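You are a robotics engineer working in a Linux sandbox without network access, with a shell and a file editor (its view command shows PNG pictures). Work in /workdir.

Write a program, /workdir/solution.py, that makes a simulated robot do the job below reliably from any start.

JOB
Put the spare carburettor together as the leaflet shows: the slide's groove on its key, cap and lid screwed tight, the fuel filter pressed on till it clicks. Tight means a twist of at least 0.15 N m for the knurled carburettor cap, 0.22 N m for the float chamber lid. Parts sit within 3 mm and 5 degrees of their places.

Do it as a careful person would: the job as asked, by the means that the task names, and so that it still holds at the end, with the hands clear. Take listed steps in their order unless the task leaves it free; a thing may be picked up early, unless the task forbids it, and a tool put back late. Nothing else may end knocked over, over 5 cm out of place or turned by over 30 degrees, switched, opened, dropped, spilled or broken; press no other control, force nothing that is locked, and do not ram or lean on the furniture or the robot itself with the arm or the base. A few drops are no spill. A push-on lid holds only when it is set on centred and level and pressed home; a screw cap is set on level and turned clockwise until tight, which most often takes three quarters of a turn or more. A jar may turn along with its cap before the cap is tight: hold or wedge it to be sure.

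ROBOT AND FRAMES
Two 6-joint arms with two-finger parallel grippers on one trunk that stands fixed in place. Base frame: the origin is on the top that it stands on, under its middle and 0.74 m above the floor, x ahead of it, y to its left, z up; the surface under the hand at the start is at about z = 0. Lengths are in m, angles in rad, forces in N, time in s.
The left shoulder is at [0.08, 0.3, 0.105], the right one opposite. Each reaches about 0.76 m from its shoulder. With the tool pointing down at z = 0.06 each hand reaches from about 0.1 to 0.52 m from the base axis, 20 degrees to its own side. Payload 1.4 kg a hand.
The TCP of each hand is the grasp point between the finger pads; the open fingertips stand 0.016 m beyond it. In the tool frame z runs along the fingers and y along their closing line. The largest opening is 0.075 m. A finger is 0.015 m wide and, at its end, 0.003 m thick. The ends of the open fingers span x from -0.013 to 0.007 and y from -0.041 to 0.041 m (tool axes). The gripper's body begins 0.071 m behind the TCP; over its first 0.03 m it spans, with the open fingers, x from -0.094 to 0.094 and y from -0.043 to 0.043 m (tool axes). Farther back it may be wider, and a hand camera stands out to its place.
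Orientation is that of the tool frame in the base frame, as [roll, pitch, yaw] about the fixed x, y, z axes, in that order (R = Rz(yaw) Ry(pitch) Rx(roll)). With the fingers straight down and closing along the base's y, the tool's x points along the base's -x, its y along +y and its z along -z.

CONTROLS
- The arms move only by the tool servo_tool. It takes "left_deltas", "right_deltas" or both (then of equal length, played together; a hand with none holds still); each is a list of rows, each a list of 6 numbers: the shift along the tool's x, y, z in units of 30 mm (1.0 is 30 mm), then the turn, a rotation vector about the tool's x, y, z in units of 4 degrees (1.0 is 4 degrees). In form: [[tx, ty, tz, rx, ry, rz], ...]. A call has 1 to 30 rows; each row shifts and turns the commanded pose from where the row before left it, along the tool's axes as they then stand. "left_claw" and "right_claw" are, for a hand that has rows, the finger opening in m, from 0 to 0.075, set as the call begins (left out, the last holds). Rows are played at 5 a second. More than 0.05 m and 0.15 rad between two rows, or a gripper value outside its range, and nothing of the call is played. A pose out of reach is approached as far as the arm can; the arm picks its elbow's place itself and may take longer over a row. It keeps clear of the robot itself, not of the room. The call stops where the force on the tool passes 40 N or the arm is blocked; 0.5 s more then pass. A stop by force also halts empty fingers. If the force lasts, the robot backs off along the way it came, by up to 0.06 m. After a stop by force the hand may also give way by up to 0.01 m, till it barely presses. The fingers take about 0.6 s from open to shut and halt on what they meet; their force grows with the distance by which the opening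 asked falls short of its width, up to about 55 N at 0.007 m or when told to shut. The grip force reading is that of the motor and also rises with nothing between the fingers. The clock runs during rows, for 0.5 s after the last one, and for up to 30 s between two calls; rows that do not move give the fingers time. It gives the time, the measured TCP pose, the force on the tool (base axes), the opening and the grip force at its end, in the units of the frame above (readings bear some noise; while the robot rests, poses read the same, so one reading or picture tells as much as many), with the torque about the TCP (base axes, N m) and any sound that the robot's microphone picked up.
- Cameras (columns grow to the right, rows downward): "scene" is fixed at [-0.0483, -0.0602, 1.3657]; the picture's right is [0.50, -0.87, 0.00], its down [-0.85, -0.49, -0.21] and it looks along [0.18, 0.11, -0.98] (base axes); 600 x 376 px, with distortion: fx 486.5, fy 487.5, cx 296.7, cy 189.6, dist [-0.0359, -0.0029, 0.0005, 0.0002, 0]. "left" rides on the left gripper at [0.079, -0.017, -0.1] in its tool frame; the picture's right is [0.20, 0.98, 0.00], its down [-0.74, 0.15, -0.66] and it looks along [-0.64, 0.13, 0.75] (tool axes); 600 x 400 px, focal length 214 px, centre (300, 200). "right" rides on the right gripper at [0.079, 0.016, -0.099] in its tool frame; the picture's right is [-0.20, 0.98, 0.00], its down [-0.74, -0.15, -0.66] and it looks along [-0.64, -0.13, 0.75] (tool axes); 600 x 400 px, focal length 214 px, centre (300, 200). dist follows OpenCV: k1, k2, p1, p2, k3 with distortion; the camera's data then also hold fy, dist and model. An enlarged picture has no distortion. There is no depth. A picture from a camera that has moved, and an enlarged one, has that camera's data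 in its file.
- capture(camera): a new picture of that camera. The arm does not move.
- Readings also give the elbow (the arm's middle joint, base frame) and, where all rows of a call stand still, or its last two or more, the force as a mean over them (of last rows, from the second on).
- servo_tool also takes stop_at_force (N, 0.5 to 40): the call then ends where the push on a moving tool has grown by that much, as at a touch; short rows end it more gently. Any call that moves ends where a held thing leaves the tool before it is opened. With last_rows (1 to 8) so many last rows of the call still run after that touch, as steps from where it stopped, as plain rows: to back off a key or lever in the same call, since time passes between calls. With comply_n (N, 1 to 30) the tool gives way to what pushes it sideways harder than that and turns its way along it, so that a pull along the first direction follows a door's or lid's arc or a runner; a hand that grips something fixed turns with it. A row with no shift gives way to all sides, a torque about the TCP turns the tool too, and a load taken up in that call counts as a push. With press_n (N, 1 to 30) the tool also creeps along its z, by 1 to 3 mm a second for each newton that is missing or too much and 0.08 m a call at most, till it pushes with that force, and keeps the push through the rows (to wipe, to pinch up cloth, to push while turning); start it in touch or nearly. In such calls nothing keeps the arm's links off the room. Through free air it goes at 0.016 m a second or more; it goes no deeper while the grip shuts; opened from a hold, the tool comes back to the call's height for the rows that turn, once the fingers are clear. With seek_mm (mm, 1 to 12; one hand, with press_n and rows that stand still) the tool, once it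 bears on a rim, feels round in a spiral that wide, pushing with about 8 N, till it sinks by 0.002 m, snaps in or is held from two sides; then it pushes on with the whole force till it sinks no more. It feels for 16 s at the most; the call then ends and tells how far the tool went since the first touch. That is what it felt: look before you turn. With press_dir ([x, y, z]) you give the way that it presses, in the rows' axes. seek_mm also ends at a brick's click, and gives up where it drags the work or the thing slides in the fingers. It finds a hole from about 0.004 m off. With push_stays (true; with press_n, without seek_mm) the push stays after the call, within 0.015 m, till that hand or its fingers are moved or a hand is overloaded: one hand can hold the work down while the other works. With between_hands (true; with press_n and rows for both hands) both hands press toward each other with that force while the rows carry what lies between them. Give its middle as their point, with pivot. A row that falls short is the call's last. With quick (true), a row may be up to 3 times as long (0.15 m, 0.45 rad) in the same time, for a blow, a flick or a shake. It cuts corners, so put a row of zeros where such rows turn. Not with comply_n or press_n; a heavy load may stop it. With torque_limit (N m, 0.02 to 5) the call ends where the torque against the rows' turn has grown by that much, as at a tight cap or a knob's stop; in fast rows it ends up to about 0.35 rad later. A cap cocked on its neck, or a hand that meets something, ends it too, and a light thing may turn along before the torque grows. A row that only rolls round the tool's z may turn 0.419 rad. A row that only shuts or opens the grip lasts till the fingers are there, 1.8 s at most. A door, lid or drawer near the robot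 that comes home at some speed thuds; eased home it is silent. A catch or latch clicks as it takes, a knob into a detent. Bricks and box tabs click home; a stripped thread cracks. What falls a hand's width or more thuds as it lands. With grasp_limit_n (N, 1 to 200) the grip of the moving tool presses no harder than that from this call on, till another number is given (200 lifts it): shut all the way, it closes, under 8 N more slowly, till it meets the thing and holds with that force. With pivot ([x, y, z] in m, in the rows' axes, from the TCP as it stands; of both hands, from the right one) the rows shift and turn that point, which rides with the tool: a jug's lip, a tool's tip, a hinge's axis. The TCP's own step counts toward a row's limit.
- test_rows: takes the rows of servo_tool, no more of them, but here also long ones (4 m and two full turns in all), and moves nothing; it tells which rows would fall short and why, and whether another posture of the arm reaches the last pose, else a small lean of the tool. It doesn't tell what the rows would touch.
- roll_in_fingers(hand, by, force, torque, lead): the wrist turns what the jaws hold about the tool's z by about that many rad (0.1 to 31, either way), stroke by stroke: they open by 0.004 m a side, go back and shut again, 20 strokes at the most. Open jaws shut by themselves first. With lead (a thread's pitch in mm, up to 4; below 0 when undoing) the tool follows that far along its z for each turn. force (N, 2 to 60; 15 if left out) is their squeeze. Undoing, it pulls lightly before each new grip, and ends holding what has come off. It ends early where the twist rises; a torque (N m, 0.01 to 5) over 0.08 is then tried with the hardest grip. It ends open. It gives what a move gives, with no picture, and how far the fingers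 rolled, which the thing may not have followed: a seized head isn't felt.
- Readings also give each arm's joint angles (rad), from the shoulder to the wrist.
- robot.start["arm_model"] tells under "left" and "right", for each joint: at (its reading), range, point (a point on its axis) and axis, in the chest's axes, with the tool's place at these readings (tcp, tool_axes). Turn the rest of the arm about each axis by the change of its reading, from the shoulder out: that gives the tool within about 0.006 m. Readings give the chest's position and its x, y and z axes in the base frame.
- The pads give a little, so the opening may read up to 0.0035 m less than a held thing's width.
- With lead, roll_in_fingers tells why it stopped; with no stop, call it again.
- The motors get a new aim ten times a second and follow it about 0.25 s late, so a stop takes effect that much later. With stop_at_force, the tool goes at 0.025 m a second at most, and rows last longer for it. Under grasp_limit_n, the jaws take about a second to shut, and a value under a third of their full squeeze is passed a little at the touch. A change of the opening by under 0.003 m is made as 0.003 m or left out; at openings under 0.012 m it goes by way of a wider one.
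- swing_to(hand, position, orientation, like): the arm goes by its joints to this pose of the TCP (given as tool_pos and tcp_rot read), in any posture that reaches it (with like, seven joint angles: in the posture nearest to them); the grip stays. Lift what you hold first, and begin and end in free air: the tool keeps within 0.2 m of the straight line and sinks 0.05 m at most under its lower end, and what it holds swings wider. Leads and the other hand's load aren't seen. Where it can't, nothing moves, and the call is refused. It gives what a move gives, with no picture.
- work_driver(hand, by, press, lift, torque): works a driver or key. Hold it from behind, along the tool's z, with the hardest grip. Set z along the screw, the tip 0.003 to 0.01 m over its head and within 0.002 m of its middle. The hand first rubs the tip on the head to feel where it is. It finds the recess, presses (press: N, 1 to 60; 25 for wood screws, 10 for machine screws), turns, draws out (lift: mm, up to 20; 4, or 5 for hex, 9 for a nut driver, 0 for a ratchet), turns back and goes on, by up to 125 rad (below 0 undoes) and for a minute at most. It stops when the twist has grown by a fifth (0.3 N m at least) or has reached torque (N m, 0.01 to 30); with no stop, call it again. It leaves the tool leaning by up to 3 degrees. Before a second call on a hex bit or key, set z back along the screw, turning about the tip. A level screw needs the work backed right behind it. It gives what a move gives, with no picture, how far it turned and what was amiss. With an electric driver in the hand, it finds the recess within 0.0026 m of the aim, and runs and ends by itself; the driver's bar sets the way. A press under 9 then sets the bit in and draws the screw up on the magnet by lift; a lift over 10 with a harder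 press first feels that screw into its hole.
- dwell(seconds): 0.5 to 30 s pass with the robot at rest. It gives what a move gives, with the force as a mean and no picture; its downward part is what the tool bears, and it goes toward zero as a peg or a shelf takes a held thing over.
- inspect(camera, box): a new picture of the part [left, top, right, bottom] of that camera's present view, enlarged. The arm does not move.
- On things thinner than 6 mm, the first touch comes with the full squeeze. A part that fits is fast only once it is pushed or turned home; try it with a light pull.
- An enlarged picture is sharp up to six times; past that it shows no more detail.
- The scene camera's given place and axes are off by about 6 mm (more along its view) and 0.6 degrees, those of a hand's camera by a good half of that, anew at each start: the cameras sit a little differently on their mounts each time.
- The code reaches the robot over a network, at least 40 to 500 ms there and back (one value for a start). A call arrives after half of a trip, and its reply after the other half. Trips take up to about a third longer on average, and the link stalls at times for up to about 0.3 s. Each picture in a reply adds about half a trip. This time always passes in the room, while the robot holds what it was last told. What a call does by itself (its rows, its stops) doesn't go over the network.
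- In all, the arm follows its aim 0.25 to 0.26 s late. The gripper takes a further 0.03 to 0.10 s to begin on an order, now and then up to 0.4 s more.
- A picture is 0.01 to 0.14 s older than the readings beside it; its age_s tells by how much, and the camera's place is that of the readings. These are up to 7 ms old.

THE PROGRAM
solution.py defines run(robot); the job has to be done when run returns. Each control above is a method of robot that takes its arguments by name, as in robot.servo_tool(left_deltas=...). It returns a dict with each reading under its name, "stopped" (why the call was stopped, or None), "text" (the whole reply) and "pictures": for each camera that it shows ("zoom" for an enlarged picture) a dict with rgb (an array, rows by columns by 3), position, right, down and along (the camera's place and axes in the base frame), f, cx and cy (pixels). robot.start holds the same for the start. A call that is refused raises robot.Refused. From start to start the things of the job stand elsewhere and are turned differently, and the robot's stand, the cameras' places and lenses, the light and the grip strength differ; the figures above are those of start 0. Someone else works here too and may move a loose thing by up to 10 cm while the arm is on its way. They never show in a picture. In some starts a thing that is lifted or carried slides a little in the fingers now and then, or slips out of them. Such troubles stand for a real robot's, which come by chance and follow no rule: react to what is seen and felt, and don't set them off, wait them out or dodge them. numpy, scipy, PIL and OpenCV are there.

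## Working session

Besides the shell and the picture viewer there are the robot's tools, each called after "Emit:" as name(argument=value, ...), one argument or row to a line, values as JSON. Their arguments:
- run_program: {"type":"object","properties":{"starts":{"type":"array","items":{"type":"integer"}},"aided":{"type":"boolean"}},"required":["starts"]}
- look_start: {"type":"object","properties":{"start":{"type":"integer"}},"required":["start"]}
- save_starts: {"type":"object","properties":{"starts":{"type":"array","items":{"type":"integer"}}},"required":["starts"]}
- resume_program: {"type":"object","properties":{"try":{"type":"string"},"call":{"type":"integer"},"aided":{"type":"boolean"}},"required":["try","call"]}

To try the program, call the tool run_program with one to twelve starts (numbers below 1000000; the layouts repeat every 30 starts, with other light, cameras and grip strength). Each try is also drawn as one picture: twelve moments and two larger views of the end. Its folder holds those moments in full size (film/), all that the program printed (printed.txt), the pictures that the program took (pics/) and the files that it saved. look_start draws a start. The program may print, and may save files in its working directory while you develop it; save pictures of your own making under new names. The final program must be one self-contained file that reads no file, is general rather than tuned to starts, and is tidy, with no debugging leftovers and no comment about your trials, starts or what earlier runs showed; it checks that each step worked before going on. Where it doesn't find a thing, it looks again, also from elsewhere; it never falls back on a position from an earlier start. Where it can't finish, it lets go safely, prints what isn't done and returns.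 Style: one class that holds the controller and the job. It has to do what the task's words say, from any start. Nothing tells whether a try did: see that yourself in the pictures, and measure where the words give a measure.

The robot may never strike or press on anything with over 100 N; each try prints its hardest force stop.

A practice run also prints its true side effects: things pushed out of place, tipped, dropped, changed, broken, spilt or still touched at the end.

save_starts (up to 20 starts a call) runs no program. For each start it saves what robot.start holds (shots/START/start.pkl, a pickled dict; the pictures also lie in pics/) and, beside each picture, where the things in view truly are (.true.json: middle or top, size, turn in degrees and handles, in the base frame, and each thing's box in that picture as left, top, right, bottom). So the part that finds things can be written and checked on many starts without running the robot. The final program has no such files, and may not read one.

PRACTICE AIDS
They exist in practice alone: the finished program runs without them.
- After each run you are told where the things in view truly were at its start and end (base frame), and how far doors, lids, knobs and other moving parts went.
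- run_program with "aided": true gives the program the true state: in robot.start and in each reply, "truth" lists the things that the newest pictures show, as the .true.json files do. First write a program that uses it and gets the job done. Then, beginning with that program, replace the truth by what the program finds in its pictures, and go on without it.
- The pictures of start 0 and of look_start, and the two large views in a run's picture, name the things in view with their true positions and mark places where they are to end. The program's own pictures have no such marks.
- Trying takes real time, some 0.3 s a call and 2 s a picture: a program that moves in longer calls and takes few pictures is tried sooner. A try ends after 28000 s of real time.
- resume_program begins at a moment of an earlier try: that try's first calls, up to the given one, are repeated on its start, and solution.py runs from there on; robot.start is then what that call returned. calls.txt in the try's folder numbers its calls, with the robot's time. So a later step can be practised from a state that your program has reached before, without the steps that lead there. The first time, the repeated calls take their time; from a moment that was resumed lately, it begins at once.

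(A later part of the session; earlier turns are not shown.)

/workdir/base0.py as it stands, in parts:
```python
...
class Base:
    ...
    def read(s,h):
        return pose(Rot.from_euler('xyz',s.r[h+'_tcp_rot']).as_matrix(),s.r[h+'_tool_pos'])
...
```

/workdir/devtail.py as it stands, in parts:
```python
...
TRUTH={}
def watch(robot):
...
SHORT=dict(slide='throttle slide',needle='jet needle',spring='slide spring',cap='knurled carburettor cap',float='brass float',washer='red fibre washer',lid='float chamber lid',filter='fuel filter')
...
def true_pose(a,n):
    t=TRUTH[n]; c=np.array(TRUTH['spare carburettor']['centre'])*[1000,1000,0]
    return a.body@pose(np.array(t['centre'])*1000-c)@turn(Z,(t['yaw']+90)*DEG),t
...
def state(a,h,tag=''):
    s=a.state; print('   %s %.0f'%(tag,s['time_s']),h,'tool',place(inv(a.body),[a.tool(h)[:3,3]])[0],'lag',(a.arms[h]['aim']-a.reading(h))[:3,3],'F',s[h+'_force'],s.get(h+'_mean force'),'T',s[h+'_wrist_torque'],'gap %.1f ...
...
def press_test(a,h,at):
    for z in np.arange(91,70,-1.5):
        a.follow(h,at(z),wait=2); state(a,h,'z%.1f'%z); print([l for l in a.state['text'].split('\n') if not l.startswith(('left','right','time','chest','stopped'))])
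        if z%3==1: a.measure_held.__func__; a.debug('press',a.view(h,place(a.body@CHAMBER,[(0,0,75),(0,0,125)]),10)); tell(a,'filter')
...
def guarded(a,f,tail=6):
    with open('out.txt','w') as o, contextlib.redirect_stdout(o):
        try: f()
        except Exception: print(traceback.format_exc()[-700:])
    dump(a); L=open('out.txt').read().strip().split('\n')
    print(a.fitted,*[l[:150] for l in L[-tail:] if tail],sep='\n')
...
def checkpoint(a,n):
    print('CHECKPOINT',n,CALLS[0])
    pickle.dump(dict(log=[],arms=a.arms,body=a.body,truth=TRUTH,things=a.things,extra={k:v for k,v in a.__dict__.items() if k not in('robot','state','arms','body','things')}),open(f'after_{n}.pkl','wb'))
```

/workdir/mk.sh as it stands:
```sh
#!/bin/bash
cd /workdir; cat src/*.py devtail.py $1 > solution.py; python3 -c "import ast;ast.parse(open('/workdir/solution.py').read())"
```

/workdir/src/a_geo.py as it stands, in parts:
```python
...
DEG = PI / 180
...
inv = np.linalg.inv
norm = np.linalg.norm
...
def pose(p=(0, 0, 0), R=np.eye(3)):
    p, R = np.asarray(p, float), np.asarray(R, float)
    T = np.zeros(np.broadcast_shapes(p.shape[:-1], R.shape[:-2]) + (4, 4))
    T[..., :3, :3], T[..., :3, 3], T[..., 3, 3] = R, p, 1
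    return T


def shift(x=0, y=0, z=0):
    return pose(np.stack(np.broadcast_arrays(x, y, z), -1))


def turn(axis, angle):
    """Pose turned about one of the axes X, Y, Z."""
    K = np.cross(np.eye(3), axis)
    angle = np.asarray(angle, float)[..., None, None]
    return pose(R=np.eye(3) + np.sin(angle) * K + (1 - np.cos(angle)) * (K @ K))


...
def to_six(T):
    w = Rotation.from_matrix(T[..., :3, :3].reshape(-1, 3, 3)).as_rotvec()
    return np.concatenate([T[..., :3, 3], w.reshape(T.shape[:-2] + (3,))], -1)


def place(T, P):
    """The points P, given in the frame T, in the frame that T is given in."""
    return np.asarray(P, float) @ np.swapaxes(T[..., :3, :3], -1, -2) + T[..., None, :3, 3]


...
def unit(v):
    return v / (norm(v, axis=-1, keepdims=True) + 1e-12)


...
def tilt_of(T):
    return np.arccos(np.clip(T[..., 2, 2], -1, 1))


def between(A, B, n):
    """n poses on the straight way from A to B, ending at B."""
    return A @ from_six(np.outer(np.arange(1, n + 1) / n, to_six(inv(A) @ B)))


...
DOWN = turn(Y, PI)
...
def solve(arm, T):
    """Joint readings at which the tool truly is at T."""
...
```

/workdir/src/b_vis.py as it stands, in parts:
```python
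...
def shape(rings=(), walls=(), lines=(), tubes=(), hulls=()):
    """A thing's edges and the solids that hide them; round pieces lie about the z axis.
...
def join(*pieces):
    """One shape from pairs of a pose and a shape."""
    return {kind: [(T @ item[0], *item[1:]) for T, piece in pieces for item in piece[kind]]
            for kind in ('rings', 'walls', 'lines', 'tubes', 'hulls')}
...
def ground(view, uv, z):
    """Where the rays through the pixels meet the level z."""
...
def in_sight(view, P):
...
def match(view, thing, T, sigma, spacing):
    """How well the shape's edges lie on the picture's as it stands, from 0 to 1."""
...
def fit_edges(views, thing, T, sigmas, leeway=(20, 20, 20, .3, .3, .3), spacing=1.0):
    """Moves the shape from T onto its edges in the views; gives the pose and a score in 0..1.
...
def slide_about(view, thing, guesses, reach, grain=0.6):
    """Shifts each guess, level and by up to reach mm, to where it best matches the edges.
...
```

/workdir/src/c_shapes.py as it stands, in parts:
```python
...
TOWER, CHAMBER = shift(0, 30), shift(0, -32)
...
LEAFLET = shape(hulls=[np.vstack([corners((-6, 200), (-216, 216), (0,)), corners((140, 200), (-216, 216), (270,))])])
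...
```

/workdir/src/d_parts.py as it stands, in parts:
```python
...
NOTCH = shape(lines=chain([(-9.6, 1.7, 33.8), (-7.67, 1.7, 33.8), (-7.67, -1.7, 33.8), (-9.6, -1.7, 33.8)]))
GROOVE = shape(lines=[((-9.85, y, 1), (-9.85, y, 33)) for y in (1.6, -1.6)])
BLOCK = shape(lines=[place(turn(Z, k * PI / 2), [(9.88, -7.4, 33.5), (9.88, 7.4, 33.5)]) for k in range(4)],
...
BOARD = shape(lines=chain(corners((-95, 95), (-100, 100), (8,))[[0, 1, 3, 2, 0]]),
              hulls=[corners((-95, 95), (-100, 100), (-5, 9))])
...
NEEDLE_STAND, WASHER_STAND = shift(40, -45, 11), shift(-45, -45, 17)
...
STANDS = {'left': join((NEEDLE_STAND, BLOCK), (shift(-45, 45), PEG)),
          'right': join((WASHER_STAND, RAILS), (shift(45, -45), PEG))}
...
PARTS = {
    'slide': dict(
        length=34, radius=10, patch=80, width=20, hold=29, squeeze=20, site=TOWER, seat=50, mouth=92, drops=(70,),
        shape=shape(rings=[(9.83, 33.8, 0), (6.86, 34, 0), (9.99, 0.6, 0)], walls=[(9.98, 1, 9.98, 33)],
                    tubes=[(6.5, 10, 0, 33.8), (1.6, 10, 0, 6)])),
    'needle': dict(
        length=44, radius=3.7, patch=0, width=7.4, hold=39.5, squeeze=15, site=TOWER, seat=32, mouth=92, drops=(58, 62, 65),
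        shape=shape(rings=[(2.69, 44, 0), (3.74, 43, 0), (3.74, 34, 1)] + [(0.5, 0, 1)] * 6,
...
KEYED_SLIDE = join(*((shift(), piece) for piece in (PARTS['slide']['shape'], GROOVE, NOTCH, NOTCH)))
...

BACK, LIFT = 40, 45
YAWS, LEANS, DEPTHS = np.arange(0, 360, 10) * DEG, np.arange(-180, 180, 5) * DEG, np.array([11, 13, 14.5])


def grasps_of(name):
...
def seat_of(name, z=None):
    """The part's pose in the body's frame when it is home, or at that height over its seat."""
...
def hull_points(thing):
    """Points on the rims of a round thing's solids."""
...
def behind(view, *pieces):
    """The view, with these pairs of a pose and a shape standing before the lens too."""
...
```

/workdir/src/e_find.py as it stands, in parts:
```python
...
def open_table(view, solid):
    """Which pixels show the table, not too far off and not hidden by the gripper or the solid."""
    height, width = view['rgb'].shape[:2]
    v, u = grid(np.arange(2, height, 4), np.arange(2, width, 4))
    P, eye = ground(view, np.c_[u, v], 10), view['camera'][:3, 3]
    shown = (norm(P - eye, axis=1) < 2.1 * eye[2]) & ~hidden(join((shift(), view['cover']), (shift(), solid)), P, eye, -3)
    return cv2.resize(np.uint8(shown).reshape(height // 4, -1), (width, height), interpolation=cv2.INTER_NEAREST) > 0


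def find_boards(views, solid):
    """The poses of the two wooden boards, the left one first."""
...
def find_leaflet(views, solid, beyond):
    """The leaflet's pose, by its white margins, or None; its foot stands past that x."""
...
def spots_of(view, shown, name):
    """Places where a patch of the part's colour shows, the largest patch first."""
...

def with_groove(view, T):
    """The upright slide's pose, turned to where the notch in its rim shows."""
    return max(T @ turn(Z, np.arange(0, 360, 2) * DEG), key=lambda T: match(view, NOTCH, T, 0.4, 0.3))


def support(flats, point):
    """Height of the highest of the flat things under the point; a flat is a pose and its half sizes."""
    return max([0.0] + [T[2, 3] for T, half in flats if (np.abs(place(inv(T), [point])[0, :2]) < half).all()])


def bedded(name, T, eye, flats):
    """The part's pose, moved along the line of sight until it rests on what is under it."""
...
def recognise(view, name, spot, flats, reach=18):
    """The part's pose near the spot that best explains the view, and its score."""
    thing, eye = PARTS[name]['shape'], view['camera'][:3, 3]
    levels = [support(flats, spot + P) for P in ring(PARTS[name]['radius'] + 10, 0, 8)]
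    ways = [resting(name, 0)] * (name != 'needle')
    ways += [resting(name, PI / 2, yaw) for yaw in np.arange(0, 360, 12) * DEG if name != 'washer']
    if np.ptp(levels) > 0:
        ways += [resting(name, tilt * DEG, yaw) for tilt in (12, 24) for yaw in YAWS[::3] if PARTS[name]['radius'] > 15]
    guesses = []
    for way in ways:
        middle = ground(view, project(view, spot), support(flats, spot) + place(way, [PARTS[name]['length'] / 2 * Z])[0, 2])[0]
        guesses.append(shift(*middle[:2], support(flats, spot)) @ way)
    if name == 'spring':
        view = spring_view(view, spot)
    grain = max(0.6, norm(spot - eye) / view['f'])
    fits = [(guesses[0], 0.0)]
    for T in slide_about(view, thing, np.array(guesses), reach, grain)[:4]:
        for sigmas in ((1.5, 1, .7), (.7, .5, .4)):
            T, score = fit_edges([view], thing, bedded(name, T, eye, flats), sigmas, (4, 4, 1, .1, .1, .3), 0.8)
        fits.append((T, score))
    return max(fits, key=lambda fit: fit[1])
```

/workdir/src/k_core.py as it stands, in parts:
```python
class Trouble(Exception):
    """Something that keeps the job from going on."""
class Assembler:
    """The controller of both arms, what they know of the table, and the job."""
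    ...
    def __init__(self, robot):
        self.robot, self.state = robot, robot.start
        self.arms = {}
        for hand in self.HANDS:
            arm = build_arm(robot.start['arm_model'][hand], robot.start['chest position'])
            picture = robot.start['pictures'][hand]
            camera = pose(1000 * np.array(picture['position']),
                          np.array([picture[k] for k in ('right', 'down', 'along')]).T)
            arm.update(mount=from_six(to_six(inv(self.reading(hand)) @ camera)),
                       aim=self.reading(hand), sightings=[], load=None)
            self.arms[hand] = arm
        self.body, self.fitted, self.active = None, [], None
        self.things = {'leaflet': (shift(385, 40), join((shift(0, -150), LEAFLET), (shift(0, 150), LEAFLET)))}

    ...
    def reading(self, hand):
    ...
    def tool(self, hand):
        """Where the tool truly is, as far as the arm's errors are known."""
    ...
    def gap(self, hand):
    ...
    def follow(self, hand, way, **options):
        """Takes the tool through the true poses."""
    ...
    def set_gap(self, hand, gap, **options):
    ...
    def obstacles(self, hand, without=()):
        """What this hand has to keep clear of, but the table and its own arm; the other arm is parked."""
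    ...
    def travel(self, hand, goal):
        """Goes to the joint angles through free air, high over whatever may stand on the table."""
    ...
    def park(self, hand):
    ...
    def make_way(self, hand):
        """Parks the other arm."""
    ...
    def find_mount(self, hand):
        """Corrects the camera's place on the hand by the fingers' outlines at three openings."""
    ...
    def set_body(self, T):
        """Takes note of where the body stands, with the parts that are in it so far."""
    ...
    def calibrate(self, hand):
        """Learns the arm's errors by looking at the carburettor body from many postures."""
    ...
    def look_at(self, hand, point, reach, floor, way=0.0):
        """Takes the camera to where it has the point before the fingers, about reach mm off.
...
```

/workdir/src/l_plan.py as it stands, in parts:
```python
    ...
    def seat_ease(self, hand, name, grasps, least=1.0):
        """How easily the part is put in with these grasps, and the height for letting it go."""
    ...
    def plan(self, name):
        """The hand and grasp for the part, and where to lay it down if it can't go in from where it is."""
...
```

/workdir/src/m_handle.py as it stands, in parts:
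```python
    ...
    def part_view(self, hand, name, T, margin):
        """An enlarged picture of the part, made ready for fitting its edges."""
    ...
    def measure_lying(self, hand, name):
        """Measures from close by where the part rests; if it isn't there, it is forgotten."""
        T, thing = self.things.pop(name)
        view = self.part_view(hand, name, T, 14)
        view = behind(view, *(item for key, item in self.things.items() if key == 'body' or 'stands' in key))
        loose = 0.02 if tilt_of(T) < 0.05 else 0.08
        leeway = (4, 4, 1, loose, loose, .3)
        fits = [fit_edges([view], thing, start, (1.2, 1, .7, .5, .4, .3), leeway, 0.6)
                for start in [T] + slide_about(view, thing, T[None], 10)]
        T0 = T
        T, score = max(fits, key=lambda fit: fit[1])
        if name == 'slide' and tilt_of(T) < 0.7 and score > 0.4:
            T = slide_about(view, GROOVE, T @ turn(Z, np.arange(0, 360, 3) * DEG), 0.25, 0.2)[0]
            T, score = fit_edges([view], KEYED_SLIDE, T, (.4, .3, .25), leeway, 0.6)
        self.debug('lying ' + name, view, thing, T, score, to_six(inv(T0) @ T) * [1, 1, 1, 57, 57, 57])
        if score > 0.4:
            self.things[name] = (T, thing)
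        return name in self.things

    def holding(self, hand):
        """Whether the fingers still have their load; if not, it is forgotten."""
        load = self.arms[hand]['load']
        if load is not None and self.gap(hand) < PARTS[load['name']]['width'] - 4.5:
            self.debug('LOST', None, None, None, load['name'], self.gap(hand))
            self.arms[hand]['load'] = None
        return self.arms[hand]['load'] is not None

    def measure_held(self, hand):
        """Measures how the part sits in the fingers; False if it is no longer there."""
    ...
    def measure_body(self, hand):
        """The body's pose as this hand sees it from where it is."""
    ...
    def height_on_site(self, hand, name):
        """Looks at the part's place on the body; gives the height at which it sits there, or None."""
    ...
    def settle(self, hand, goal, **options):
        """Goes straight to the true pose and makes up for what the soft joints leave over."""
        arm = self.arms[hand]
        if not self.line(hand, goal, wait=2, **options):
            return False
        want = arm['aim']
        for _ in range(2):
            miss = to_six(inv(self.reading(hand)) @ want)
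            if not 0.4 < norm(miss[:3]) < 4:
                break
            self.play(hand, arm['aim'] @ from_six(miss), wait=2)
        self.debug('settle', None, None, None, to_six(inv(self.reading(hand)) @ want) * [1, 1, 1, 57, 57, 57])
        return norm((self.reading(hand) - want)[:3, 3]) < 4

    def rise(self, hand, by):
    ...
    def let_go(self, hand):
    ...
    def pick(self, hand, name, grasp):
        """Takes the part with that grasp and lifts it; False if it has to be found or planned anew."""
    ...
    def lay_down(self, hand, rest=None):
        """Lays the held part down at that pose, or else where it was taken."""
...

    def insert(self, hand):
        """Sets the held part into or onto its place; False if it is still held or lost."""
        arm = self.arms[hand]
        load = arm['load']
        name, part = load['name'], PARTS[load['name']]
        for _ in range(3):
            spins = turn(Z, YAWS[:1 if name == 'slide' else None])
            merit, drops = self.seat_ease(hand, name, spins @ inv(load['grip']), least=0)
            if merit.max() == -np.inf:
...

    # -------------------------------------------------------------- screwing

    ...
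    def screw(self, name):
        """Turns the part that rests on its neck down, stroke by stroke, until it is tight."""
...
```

View /workdir/v/a.png

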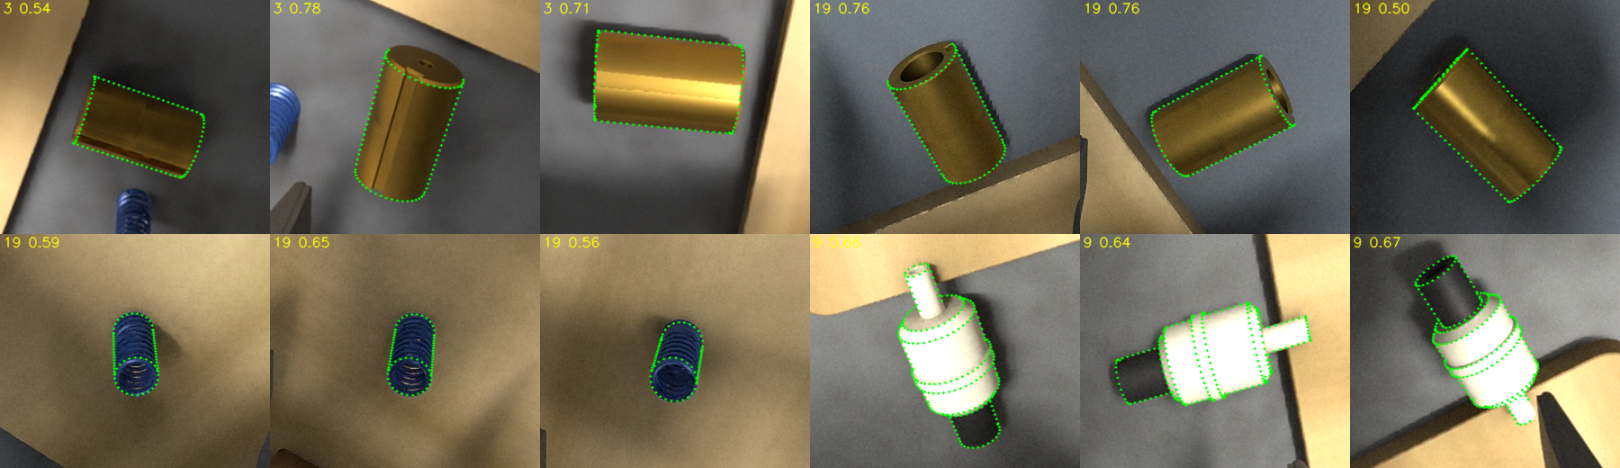

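```bash
cd /workdir && python3 - <<'E'
p='src/e_find.py'; s=open(p).read()
s=s.replace("P, eye = ground(view, np.c_[u, v], 10)","P, eye = ground(view, np.c_[u, v], 16)")
old=s[s.index("def with_groove"):s.index("def support")]
s=s.replace(old,'''def oriented(view, T):
    """The slide's pose, with its open end and its groove where the view shows them."""
    thing, eye = PARTS['slide']['shape'], view['camera'][:3, 3]
    reverse = shift(z=PARTS['slide']['length']) @ DOWN
    facing = max((T, T @ reverse), key=lambda T: T[:3, 2] @ (eye - T[:3, 3]))
    if unit(place(inv(facing @ reverse), [eye])[0])[2] < -0.25:
        facing = fit_edges([view], thing, facing, (.7, .5, .4), (1, 1, 1, .02, .02, .02), 0.6)[0]
        T = facing if match(view, BORE, facing, 0.6, 0.5) > 0.35 else facing @ reverse
    if tilt_of(T) > 0.7:
        return T
    return max(T @ turn(Z, np.arange(0, 360, 2) * DEG), key=lambda T: match(view, NOTCH, T, 0.4, 0.3))


''')
old=s[s.index("    fits = [(guesses[0], 0.0)]"):]
s=s.replace(old,'''    fits = [(guesses[0], 0.0)]
    for T in slide_about(view, thing, np.array(guesses), reach, grain)[:4]:
        for sigmas in ((1.5, 1, .7), (.7, .5, .4)):
            T, score = fit_edges([view], thing, bedded(name, T, eye, flats), sigmas, (4, 4, 1, .1, .1, .3), 0.8)
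        fits.append((T, score * min(1, 0.3 + in_sight(view, place(T, hull_points(thing))).mean())))
    return max(fits, key=lambda fit: fit[1])
''')
open(p,'w').write(s)

p='src/d_parts.py'; s=open(p).read()
s=s.replace("GROOVE = shape(","BORE = shape(rings=[(6.86, 34, 0)])\nGROOVE = shape(")
s=s.replace("hold=39.5, squeeze=15","hold=39.5, squeeze=200")
s=s.replace("BACK, LIFT = 40, 45\n","""BACK, LIFT = 40, 45
LOOKOUTS = (290, -5), (290, -50), (190, -45), (290, 35), (400, -35), (400, 22), (400, -5), (190, 35), (130, 0), (330, -75)
NUDGES = (0, 0), (1, 0), (-1, 0), (0, 1), (0, -1), (2, 0), (-2, 0), (1, 1), (-1, -1), (1, -1), (-1, 1)
""")
open(p,'w').write(s)

p='src/k_core.py'; s=open(p).read()
s=s.replace("self.body, self.fitted, self.active = None, [], None","self.body, self.fitted, self.active, self.last_seen = None, [], None, {}")
open(p,'w').write(s)

p='src/m_handle.py'; s=open(p).read()
old=s[s.index("        if name == 'slide' and tilt_of(T) < 0.7 and score > 0.4:"):s.index("        self.debug('lying '")]
s=s.replace(old,'''        if name == 'slide' and score > 0.4:
            T = oriented(view, T)
            if tilt_of(T) < 0.7:
                T, score = fit_edges([view], KEYED_SLIDE, T, (.4, .3, .25), leeway, 0.6)
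''')
s=s.replace("""        T, thing = self.things.pop(name)
        view = self.part_view(hand, name, T, 14)
""","""        T, thing = self.things.pop(name)
        self.last_seen[name] = T[:3, 3]
        view = self.part_view(hand, name, T, 14)
""")
s=s.replace("""        self.debug('settle', None, None, None, to_six(inv(self.reading(hand)) @ want) * [1, 1, 1, 57, 57, 57])
""","""        self.debug('settle', None, None, None, to_six(inv(self.reading(hand)) @ want) * [1, 1, 1, 57, 57, 57])
        arm['aim'] = want
""")
old=s[s.index("    def insert(self, hand):"):s.index("    # -------------------------------------------------------------- screwing")]
s=s.replace(old,'''    def sink(self, hand, start, goal):
        """Lowers the tool in short steps; False as soon as something holds it back."""
        lags = [(self.tool(hand) - start)[2, 3]]
        for T in between(start, goal, int((start - goal)[2, 3] / 1.6) + 1):
            self.follow(hand, T)
            lags.append((self.tool(hand) - T)[2, 3])
            if self.state['stopped'] or lags[-1] > np.median(lags) + 2.2:
                self.debug('blocked', None, None, None, (T - goal)[2, 3], np.array(lags))
                return False
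        self.debug('sunk', None, None, None, np.array(lags))
        return True

    def insert(self, hand):
        """Sets the held part into or onto its place; False if it is still held or lost."""
        arm = self.arms[hand]
        load = arm['load']
        name, part = load['name'], PARTS[load['name']]
        spins = turn(Z, YAWS[:1 if name == 'slide' else None])
        merit, drops = self.seat_ease(hand, name, spins @ inv(load['grip']), least=0)
        spin, drop = spins[merit.argmax()], drops[merit.argmax()]
        self.debug('seat ease', None, None, None, merit.max(), drop)
        if merit.max() == -np.inf:
            return False
        if not self.travel(hand, solve(arm, self.body @ seat_of(name, part['mouth'] + 10) @ spin @ inv(load['grip']))):
            self.debug('NO WAY')
            return False
        for ahead, aside in NUDGES:
            ways = unit(self.tool(hand)[:3, 1] * (1, 1, 0))
            nudge = pose((aside * ways + ahead * np.cross(ways, Z)) * (1.6 if name == 'needle' else 0.8))
            if name == 'slide':
                spin = turn(Z, 4 * DEG * (ahead + 2 * aside))

            def tool_at_height(z):
                return nudge @ body @ seat_of(name, z) @ spin @ inv(load['grip'])

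            for over in (4, 2.5):
                body = self.measure_body(hand)
                if not self.measure_held(hand):
                    return False
                self.settle(hand, tool_at_height(part['mouth'] + over), step=5)
            if name == 'filter':
                self.press_test(hand, tool_at_height)
            sunk = self.sink(hand, tool_at_height(part['mouth'] + over), tool_at_height(drop))
            if not self.measure_held(hand):
                return False
            miss = (inv(body @ seat_of(name, drop)) @ self.tool(hand) @ load['grip'])[:3, 3]
            self.debug('inserted', None, None, None, miss, drop)
            if miss[2] < (3.5 if sunk else 1.5):
                self.let_go(hand)
                self.rise(hand, 22)
                return True
            self.rise(hand, part['mouth'] + 6 - drop - miss[2])
        return False

''')
s=s.replace("""        load = self.arms[hand]['load']
        if load is not None and self.gap(hand)""","""        load = self.arms[hand]['load']
        if load is not None:
            self.last_seen[load['name']] = self.tool(hand)[:3, 3]
        if load is not None and self.gap(hand)""")
open(p,'w').write(s)
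E
cat > src/l_find.py <<'E'

    # -------------------------------------------------------------- finding

    def lookout(self, hand, reach, bearing):
        """A point on the table at that distance from the arm's base; the bearing in degrees grows outward."""
        return place(shift(*self.arms[hand]['links'][0, :2]) @ turn(Z, self.HANDS[hand] * bearing * DEG), [reach * X])[0]

    def overlook(self, hand, point, way=0.0):
        """Takes the hand, with shut fingers, high over the point."""
        self.make_way(hand)
        if self.gap(hand) > 3:
            self.set_gap(hand, 0)
        return self.look_at(hand, point, 170, 90, way)

    def find_furniture(self):
        """Finds the two boards with their stands, and the leaflet."""
        views = []
        for lookouts in ((250, -45), (290, 0), (250, 40)), ((380, -40), (380, 15), (170, 0)):
            for hand in sorted(self.HANDS, key=lambda hand: hand != self.active):
                views += [self.view(hand) for spot in lookouts if self.overlook(hand, self.lookout(hand, *spot))]
            solid = join(self.things['body'], self.things['walls'])
            boards, leaflet = find_boards(views, solid), find_leaflet(views, solid, self.body[0, 3] + 140)
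            if leaflet is not None:
                self.things['leaflet'] = (leaflet, LEAFLET)
            self.debug('furniture', None, None, None, len(views), [to_six(T)[[0, 1, 5]] * (1, 1, 57) for T in boards + [leaflet] if T is not None])
            if len(boards) == 2 and leaflet is not None:
                break
        for view in views:
            self.debug('wide', view)
        if len(boards) < 2:
            raise Trouble('the two parts boards are not to be seen')
        for hand, T in zip(self.HANDS, boards):
            self.things[hand + ' board'], self.things[hand + ' stands'] = (T, BOARD), (T, STANDS[hand])

    def flats(self):
        """The tops that a part may rest on: their poses and half sizes."""
        left, right = (self.things[hand + ' board'][0] for hand in self.HANDS)
        return [(left @ shift(z=9), (95, 100)), (right @ shift(z=9), (95, 100)),
                (right @ WASHER_STAND, (32, 14)), (self.body @ shift(z=12), (61, 81.5))]

    def missing(self):
        return [name for name in PARTS if name not in self.things and name not in self.fitted]

    def scan(self, hand):
        """Takes note of the missing parts that the camera sees from where it is."""
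        view = self.view(hand, box=(90, 0, 510, 280))
        self.debug('survey', view)
        shown, seen = open_table(view, self.obstacles(hand)), []
        spots = [spot for name in self.missing() if name != 'needle' for spot in spots_of(view, shown, name)[:4]]
        for spot in spots:
            known = [place(self.things[name][0], [PARTS[name]['length'] / 2 * Z])[0] for name in PARTS if name in self.things]
            if any(norm((spot - P)[:2]) < 24 for P in seen + known) or not set(self.missing()) - {'needle'}:
                continue
            seen.append(spot)
            close = behind(self.view(hand, spot[None], 45), self.things['body'])
            around = open_table(close, shape())
            names = [name for name in PARTS if name != 'needle' and name not in self.fitted
                     and any(norm(P - spot) < 24 for P in spots_of(close, around, name))]
            fits = [(*recognise(close, name, spot, self.flats()), name) for name in names]
            T, score, name = max(fits, key=lambda fit: fit[1], default=(None, 0.0, None))
            self.debug('spot', close, name and PARTS[name]['shape'], T, score, name, spot, [(f[2], round(f[1], 2)) for f in fits])
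            if score > 0.48:
                self.things[name] = (oriented(close, T) if name == 'slide' else T, PARTS[name]['shape'])

    def search(self, names):
        """Looks over the table until these parts are found, first where they were last seen."""
        for way in (0.0, 0.9, -0.9):
            stops = [(hand, self.lookout(hand, *spot)) for hand in self.HANDS for spot in LOOKOUTS]
            while stops:
                wanted = [name for name in names if name not in self.things]
                if not wanted:
                    return
                name = wanted[0]
                hand = 'left' if PARTS[name]['site'] is TOWER else 'right'
                if name in self.last_seen:
                    stops.sort(key=lambda stop: norm(stop[1] - self.last_seen[name]))
                else:
                    stops.sort(key=lambda stop: stop[0] != hand)
                hand, point = stops.pop(0)
                if self.overlook(hand, point, way):
                    self.scan(hand)
        if any(name not in self.things for name in names):
            raise Trouble(f'the {", ".join(name for name in names if name not in self.things)} is not to be seen')
E
cat > src/n_job.py <<'E'

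    # -------------------------------------------------------------- the job

    def prepare(self):
        """Learns both arms' errors and where everything stands."""
        for hand in self.HANDS:
            self.park(hand)
        for hand in self.HANDS:
            self.make_way(hand)
            self.find_mount(hand)
            self.calibrate(hand)
        self.find_furniture()
        self.things['needle'] = (self.things['left board'][0] @ NEEDLE_STAND, PARTS['needle']['shape'])
        self.search(list(PARTS)[::-1])

    def fit(self, name):
        """Brings one part to its place and checks that it is home."""
        part = PARTS[name]
        for _ in range(12):
            self.search([name])
            hand, grasp, rest = self.plan(name)
            if not self.pick(hand, name, grasp):
                continue
            if rest is not None or not self.insert(hand):
                if self.holding(hand):
                    self.lay_down(hand, rest)
                continue
            if 'twist' in part and not self.screw(name):
                continue
            self.things.pop(name, None)
            height = self.height_on_site(self.active, name)
            if height is not None and abs(height - part['seat']) < 2.5:
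                self.fitted.append(name)
                self.set_body(self.body)
                return
            if self.soft_check(name, height):
                return
            if height is not None:
                self.things[name] = (self.body @ seat_of(name, height), part['shape'])
        raise Trouble(f'the {name} does not go in')
E
cat >> devtail.py <<'E'
def errs(a):
    o=[]
    for k,n in SHORT.items():
        if k in a.things and n in TRUTH:
            T=a.things[k][0]; P,t=true_pose(a,n); e=place(T,[PARTS[k]['length']/2*Z])[0]-P[:3,3]
            if norm(e)>5 or abs(tilt_of(T)/DEG-t['tilt'])>5: o.append('%s %s tilt %.0f/%.0f'%(k,e.round(),tilt_of(T)/DEG,t['tilt']))
    for k,n,dx in(('left board','slide parts board',0),('right board','float parts board',0),('leaflet','carburettor leaflet',92)):
        if k in a.things and n in TRUTH:
            e=to_six(inv(true_pose(a,n)[0])@a.things[k][0]@shift(dx))[[0,1,5]]*(1,1,57)
            if np.abs(e).max()>5: o.append('%s %s'%(k,e.round()))
    print('ERRS',CALLS[0],o)
E
cat > x8.py <<'E'
def run(robot):
    a=Assembler(watch(robot))
    def f():
        try: a.prepare()
        finally: errs(a)
        checkpoint(a,'prepare')
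    guarded(a,f,2)
E
./mk.sh x8.py
```

```text
(no output)
```

Emit:
run_program(
  starts=[0,1,2,3,4,5,6,7],
  aided=true,
)

```text
start 0: the program ran to its end; ended at 280 s after 117 calls; force stops 0; side effects: none; picture: runs/025_start0/film.png
truly, at the start (base frame, m): spare carburettor middle [0.285, 0.077, 0.046], turned -90.0 degrees; throttle slide middle [0.207, 0.473, 0.017], turned -106.0 degrees; jet needle middle [0.385, 0.297, 0.033], turned -90.0 degrees; slide spring middle [0.391, 0.221, 0.005], turned -11.0 degrees; brass float middle [0.197, -0.235, 0.018], turned -164.0 degrees; red fibre washer middle [0.3, -0.233, 0.018], turned -90.0 degrees; float chamber lid middle [0.405, -0.192, 0.022], turned -144.0 degrees; fuel filter middle [0.461, -0.055, 0.01], turned -133.0 degrees; slide parts board middle [0.345, 0.342, 0.023], turned -90.0 degrees; float parts board middle [0.345, -0.188, 0.01], turned -90.0 degrees; carburettor leaflet middle [0.614, 0.039, 0.133], turned -95.0 degrees
truly, at the end (base frame, m): spare carburettor middle [0.285, 0.077, 0.046], turned -90.0 degrees; throttle slide middle [0.207, 0.473, 0.017], turned -106.0 degrees; jet needle middle [0.385, 0.297, 0.033], turned -90.0 degrees; slide spring middle [0.391, 0.221, 0.005], turned -11.0 degrees; brass float middle [0.197, -0.235, 0.018], turned -164.0 degrees; red fibre washer middle [0.3, -0.233, 0.018], turned -90.0 degrees; knurled carburettor cap middle [0.252, 0.4, 0.022], turned -18.0 degrees; float chamber lid middle [0.405, -0.192, 0.022], turned -144.0 degrees; fuel filter middle [0.461, -0.055, 0.01], turned -133.0 degrees; slide parts board middle [0.345, 0.342, 0.023], turned -90.0 degrees; float parts board middle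 [0.345, -0.188, 0.01], turned -90.0 degrees
[]
ERRS 117 ['leaflet [-5. -1.  1.]']
CHECKPOINT prepare 117

start 1: the program ran to its end; ended at 262 s after 116 calls; force stops 0; side effects: none; picture: runs/025_start1/film.png
truly, at the start (base frame, m): spare carburettor middle [0.235, 0.027, 0.046], turned -90.0 degrees; throttle slide middle [0.242, 0.366, 0.026], turned -124.0 degrees; slide spring middle [0.39, 0.193, 0.013], turned 37.0 degrees; brass float middle [0.14, -0.191, 0.018], turned 129.0 degrees; red fibre washer middle [0.25, -0.283, 0.018], turned -90.0 degrees; knurled carburettor cap middle [0.335, 0.174, 0.013], turned 56.0 degrees; float chamber lid middle [0.178, -0.264, 0.018], turned -86.0 degrees; fuel filter middle [0.285, -0.097, 0.01], turned 102.0 degrees; float parts board middle [0.295, -0.238, 0.01], turned -90.0 degrees; slide parts board middle [0.244, 0.347, 0.023], turned -78.0 degrees; carburettor leaflet middle [0.517, -0.027, 0.133], turned -91.0 degrees
truly, at the end (base frame, m): spare carburettor middle [0.235, 0.027, 0.046], turned -90.0 degrees; throttle slide middle [0.242, 0.366, 0.026], turned -124.0 degrees; jet needle middle [0.292, 0.311, 0.033], turned -78.0 degrees; slide spring middle [0.39, 0.193, 0.013], turned 37.0 degrees; brass float middle [0.14, -0.191, 0.018], turned 129.0 degrees; red fibre washer middle [0.25, -0.283, 0.018], turned -90.0 degrees; knurled carburettor cap middle [0.335, 0.174, 0.013], turned 56.0 degrees; float chamber lid middle [0.178, -0.264, 0.018], turned -86.0 degrees; fuel filter middle [0.285, -0.097, 0.01], turned 102.0 degrees; slide parts board middle [0.244, 0.347, 0.023], turned -78.0 degrees; float parts board middle [0.295, -0.238, 0.01], turned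 -90.0 degrees; carburettor leaflet middle [0.517, -0.027, 0.133], turned -91.0 degrees
[]
ERRS 116 []
CHECKPOINT prepare 116

start 2: the program ran to its end; ended at 310 s after 133 calls; force stops 0; side effects: none; picture: runs/025_start2/film.png
truly, at the start (base frame, m): spare carburettor middle [0.235, 0.027, 0.046], turned -90.0 degrees; throttle slide middle [0.437, 0.43, 0.017], turned -107.0 degrees; jet needle middle [0.335, 0.247, 0.033], turned -90.0 degrees; slide spring middle [0.321, 0.133, 0.013], turned 14.0 degrees; brass float middle [0.367, -0.114, 0.018], turned 117.0 degrees; red fibre washer middle [0.23, -0.292, 0.018], turned -92.0 degrees; knurled carburettor cap middle [0.447, 0.357, 0.013], turned 97.0 degrees; float chamber lid middle [0.225, -0.141, 0.021], turned 90.0 degrees; fuel filter middle [0.143, -0.247, 0.01], turned 68.0 degrees; slide parts board middle [0.295, 0.292, 0.023], turned -90.0 degrees; float parts board middle [0.277, -0.249, 0.01], turned -92.0 degrees; carburettor leaflet middle [0.537, 0.031, 0.133], turned -98.0 degrees
truly, at the end (base frame, m): spare carburettor middle [0.235, 0.027, 0.046], turned -90.0 degrees; throttle slide middle [0.437, 0.43, 0.017], turned -107.0 degrees; brass float middle [0.367, -0.114, 0.018], turned 117.0 degrees; red fibre washer middle [0.23, -0.292, 0.018], turned -92.0 degrees; knurled carburettor cap middle [0.447, 0.357, 0.013], turned 97.0 degrees; float chamber lid middle [0.225, -0.141, 0.021], turned 90.0 degrees; fuel filter middle [0.143, -0.247, 0.01], turned 68.0 degrees; float parts board middle [0.277, -0.249, 0.01], turned -92.0 degrees; slide parts board middle [0.295, 0.292, 0.023], turned -90.0 degrees; carburettor leaflet middle [0.537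, 0.031, 0.133], turned -98.0 degrees
[]
ERRS 133 ['spring [4. 4. 0.] tilt 1/0', 'washer [ 4. -4. -1.] tilt 9/0']
CHECKPOINT prepare 133

start 3: the program ran to its end; ended at 407 s after 185 calls; force stops 0; side effects: none; picture: runs/025_start3/film.png
truly, at the start (base frame, m): spare carburettor middle [0.235, 0.027, 0.046], turned -90.0 degrees; throttle slide middle [0.394, 0.316, 0.01], turned -80.0 degrees; jet needle middle [0.316, 0.288, 0.033], turned -83.0 degrees; slide spring middle [0.41, 0.284, 0.013], turned -89.0 degrees; brass float middle [0.382, -0.093, 0.018], turned 59.0 degrees; red fibre washer middle [0.236, -0.274, 0.018], turned -87.0 degrees; knurled carburettor cap middle [0.376, 0.161, 0.013], turned 174.0 degrees; float chamber lid middle [0.138, -0.144, 0.013], turned 88.0 degrees; fuel filter middle [0.423, -0.255, 0.01], turned -159.0 degrees; slide parts board middle [0.271, 0.328, 0.023], turned -83.0 degrees; float parts board middle [0.279, -0.228, 0.01], turned -87.0 degrees; carburettor leaflet middle [0.564, 0.045, 0.133], turned -90.0 degrees
truly, at the end (base frame, m): spare carburettor middle [0.235, 0.027, 0.046], turned -90.0 degrees; throttle slide middle [0.394, 0.316, 0.01], turned -80.0 degrees; slide spring middle [0.41, 0.284, 0.013], turned -89.0 degrees; brass float middle [0.382, -0.093, 0.018], turned 59.0 degrees; red fibre washer middle [0.236, -0.274, 0.018], turned -87.0 degrees; knurled carburettor cap middle [0.376, 0.161, 0.013], turned 174.0 degrees; float chamber lid middle [0.138, -0.144, 0.013], turned 88.0 degrees; fuel filter middle [0.423, -0.255, 0.01], turned -159.0 degrees; float parts board middle [0.279, -0.228, 0.01], turned -87.0 degrees; slide parts board middle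 [0.271, 0.328, 0.023], turned -83.0 degrees
[]
ERRS 185 []
CHECKPOINT prepare 185

start 4: the program ran to its end; ended at 264 s after 119 calls; force stops 0; side effects: none; picture: runs/025_start4/film.png
truly, at the start (base frame, m): spare carburettor middle [0.285, 0.077, 0.046], turned -90.0 degrees; throttle slide middle [0.411, 0.209, 0.017], turned 27.0 degrees; jet needle middle [0.385, 0.297, 0.033], turned -90.0 degrees; slide spring middle [0.223, 0.287, 0.013], turned -99.0 degrees; brass float middle [0.266, -0.058, 0.018], turned -120.0 degrees; red fibre washer middle [0.273, -0.251, 0.018], turned -84.0 degrees; knurled carburettor cap middle [0.468, 0.38, 0.013], turned 13.0 degrees; float chamber lid middle [0.486, -0.221, 0.013], turned 141.0 degrees; fuel filter middle [0.305, -0.326, 0.01], turned 47.0 degrees; slide parts board middle [0.345, 0.342, 0.023], turned -90.0 degrees; float parts board middle [0.313, -0.202, 0.01], turned -84.0 degrees; carburettor leaflet middle [0.609, 0.089, 0.133], turned -95.0 degrees
truly, at the end (base frame, m): spare carburettor middle [0.285, 0.077, 0.046], turned -90.0 degrees; throttle slide middle [0.411, 0.209, 0.017], turned 27.0 degrees; jet needle middle [0.385, 0.297, 0.033], turned -90.0 degrees; slide spring middle [0.223, 0.287, 0.013], turned -99.0 degrees; brass float middle [0.266, -0.058, 0.018], turned -120.0 degrees; red fibre washer middle [0.273, -0.251, 0.018], turned -84.0 degrees; knurled carburettor cap middle [0.468, 0.38, 0.013], turned 13.0 degrees; float chamber lid middle [0.486, -0.221, 0.013], turned 141.0 degrees; fuel filter middle [0.305, -0.326, 0.01], turned 47.0 degrees; slide parts board middle [0.345, 0.342, 0.023], turned -90.0 degrees; float parts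 board middle [0.313, -0.202, 0.01], turned -84.0 degrees; carburettor leaflet middle [0.609, 0.089, 0.133], turned -95.0 degrees
[]
ERRS 119 []
CHECKPOINT prepare 119

start 5: the program ran to its end; ended at 259 s after 108 calls; force stops 0; side effects: none; picture: runs/025_start5/film.png
truly, at the start (base frame, m): spare carburettor middle [0.235, -0.023, 0.046], turned -90.0 degrees; throttle slide middle [0.436, 0.229, 0.017], turned -179.0 degrees; slide spring middle [0.278, 0.133, 0.013], turned -108.0 degrees; brass float middle [0.362, -0.291, 0.027], turned -7.0 degrees; red fibre washer middle [0.25, -0.333, 0.018], turned -90.0 degrees; knurled carburettor cap middle [0.21, 0.222, 0.022], turned 114.0 degrees; float chamber lid middle [0.155, -0.4, 0.013], turned -92.0 degrees; fuel filter middle [0.35, -0.149, 0.01], turned -64.0 degrees; float parts board middle [0.295, -0.288, 0.01], turned -90.0 degrees; slide parts board middle [0.261, 0.291, 0.023], turned -80.0 degrees; carburettor leaflet middle [0.576, -0.042, 0.133], turned -89.0 degrees
truly, at the end (base frame, m): spare carburettor middle [0.235, -0.023, 0.046], turned -90.0 degrees; throttle slide middle [0.436, 0.229, 0.017], turned -179.0 degrees; slide spring middle [0.278, 0.133, 0.013], turned -108.0 degrees; brass float middle [0.362, -0.291, 0.027], turned -7.0 degrees; red fibre washer middle [0.25, -0.333, 0.018], turned -90.0 degrees; knurled carburettor cap middle [0.21, 0.222, 0.022], turned 114.0 degrees; float chamber lid middle [0.155, -0.4, 0.013], turned -92.0 degrees; fuel filter middle [0.35, -0.149, 0.01], turned -64.0 degrees; slide parts board middle [0.261, 0.291, 0.023], turned -80.0 degrees; float parts board middle [0.295, -0.288, 0.01], turned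 -90.0 degrees
[]
ERRS 108 ['cap [ 0.  5. -2.] tilt 0/0', 'lid [ 37. 358.  23.] tilt 88/0']
CHECKPOINT prepare 108

start 6: the program ran to its end; ended at 339 s after 139 calls; force stops 0; side effects: none; picture: runs/025_start6/film.png
truly, at the start (base frame, m): spare carburettor middle [0.285, 0.027, 0.046], turned -90.0 degrees; throttle slide middle [0.325, 0.398, 0.026], turned 42.0 degrees; jet needle middle [0.364, 0.303, 0.033], turned -87.0 degrees; slide spring middle [0.349, 0.341, 0.022], turned 41.0 degrees; brass float middle [0.266, -0.381, 0.018], turned 174.0 degrees; red fibre washer middle [0.3, -0.283, 0.018], turned -90.0 degrees; knurled carburettor cap middle [0.405, 0.32, 0.022], turned -109.0 degrees; float chamber lid middle [0.391, -0.229, 0.022], turned -105.0 degrees; fuel filter middle [0.22, -0.278, 0.01], turned 101.0 degrees; float parts board middle [0.345, -0.238, 0.01], turned -90.0 degrees; slide parts board middle [0.322, 0.346, 0.023], turned -87.0 degrees; carburettor leaflet middle [0.586, -0.101, 0.133], turned -94.0 degrees
truly, at the end (base frame, m): spare carburettor middle [0.285, 0.027, 0.046], turned -90.0 degrees; throttle slide middle [0.325, 0.398, 0.026], turned 42.0 degrees; jet needle middle [0.364, 0.303, 0.033], turned -87.0 degrees; slide spring middle [0.349, 0.341, 0.022], turned 41.0 degrees; brass float middle [0.266, -0.381, 0.018], turned 174.0 degrees; red fibre washer middle [0.3, -0.283, 0.018], turned -90.0 degrees; knurled carburettor cap middle [0.405, 0.32, 0.022], turned -109.0 degrees; float chamber lid middle [0.391, -0.229, 0.022], turned -105.0 degrees; fuel filter middle [0.22, -0.278, 0.01], turned 101.0 degrees; float parts board middle [0.345, -0.238, 0.01], turned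 -90.0 degrees; slide parts board middle [0.322, 0.346, 0.023], turned -87.0 degrees; carburettor leaflet middle [0.586, -0.101, 0.133], turned -94.0 degrees
[]
ERRS 139 []
CHECKPOINT prepare 139

start 7: the program ran to its end; ended at 215 s after 100 calls; force stops 0; side effects: none; picture: runs/025_start7/film.png
truly, at the start (base frame, m): spare carburettor middle [0.285, -0.073, 0.046], turned -90.0 degrees; throttle slide middle [0.24, 0.342, 0.017], turned -25.0 degrees; jet needle middle [0.385, 0.147, 0.033], turned -90.0 degrees; slide spring middle [0.263, 0.16, 0.022], turned -13.0 degrees; brass float middle [0.186, -0.429, 0.018], turned 72.0 degrees; red fibre washer middle [0.3, -0.383, 0.018], turned -90.0 degrees; knurled carburettor cap middle [0.428, 0.237, 0.022], turned 18.0 degrees; float chamber lid middle [0.19, -0.283, 0.013], turned 50.0 degrees; fuel filter middle [0.28, -0.208, 0.01], turned -29.0 degrees; float parts board middle [0.345, -0.338, 0.01], turned -90.0 degrees; slide parts board middle [0.345, 0.192, 0.023], turned -90.0 degrees; carburettor leaflet middle [0.583, -0.018, 0.133], turned -94.0 degrees
truly, at the end (base frame, m): spare carburettor middle [0.285, -0.073, 0.046], turned -90.0 degrees; throttle slide middle [0.24, 0.342, 0.017], turned -25.0 degrees; slide spring middle [0.263, 0.16, 0.022], turned -13.0 degrees; brass float middle [0.186, -0.429, 0.018], turned 72.0 degrees; red fibre washer middle [0.3, -0.383, 0.018], turned -90.0 degrees; knurled carburettor cap middle [0.428, 0.237, 0.022], turned 18.0 degrees; fuel filter middle [0.28, -0.208, 0.01], turned -29.0 degrees; slide parts board middle [0.345, 0.192, 0.023], turned -90.0 degrees; float parts board middle [0.345, -0.338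, 0.01], turned -90.0 degrees; carburettor leaflet middle [0.583, -0.018, 0.133], turned -94.0 degrees
[]
ERRS 100 ['spring [ 2. 11. -7.] tilt 105/0']
CHECKPOINT prepare 100
```

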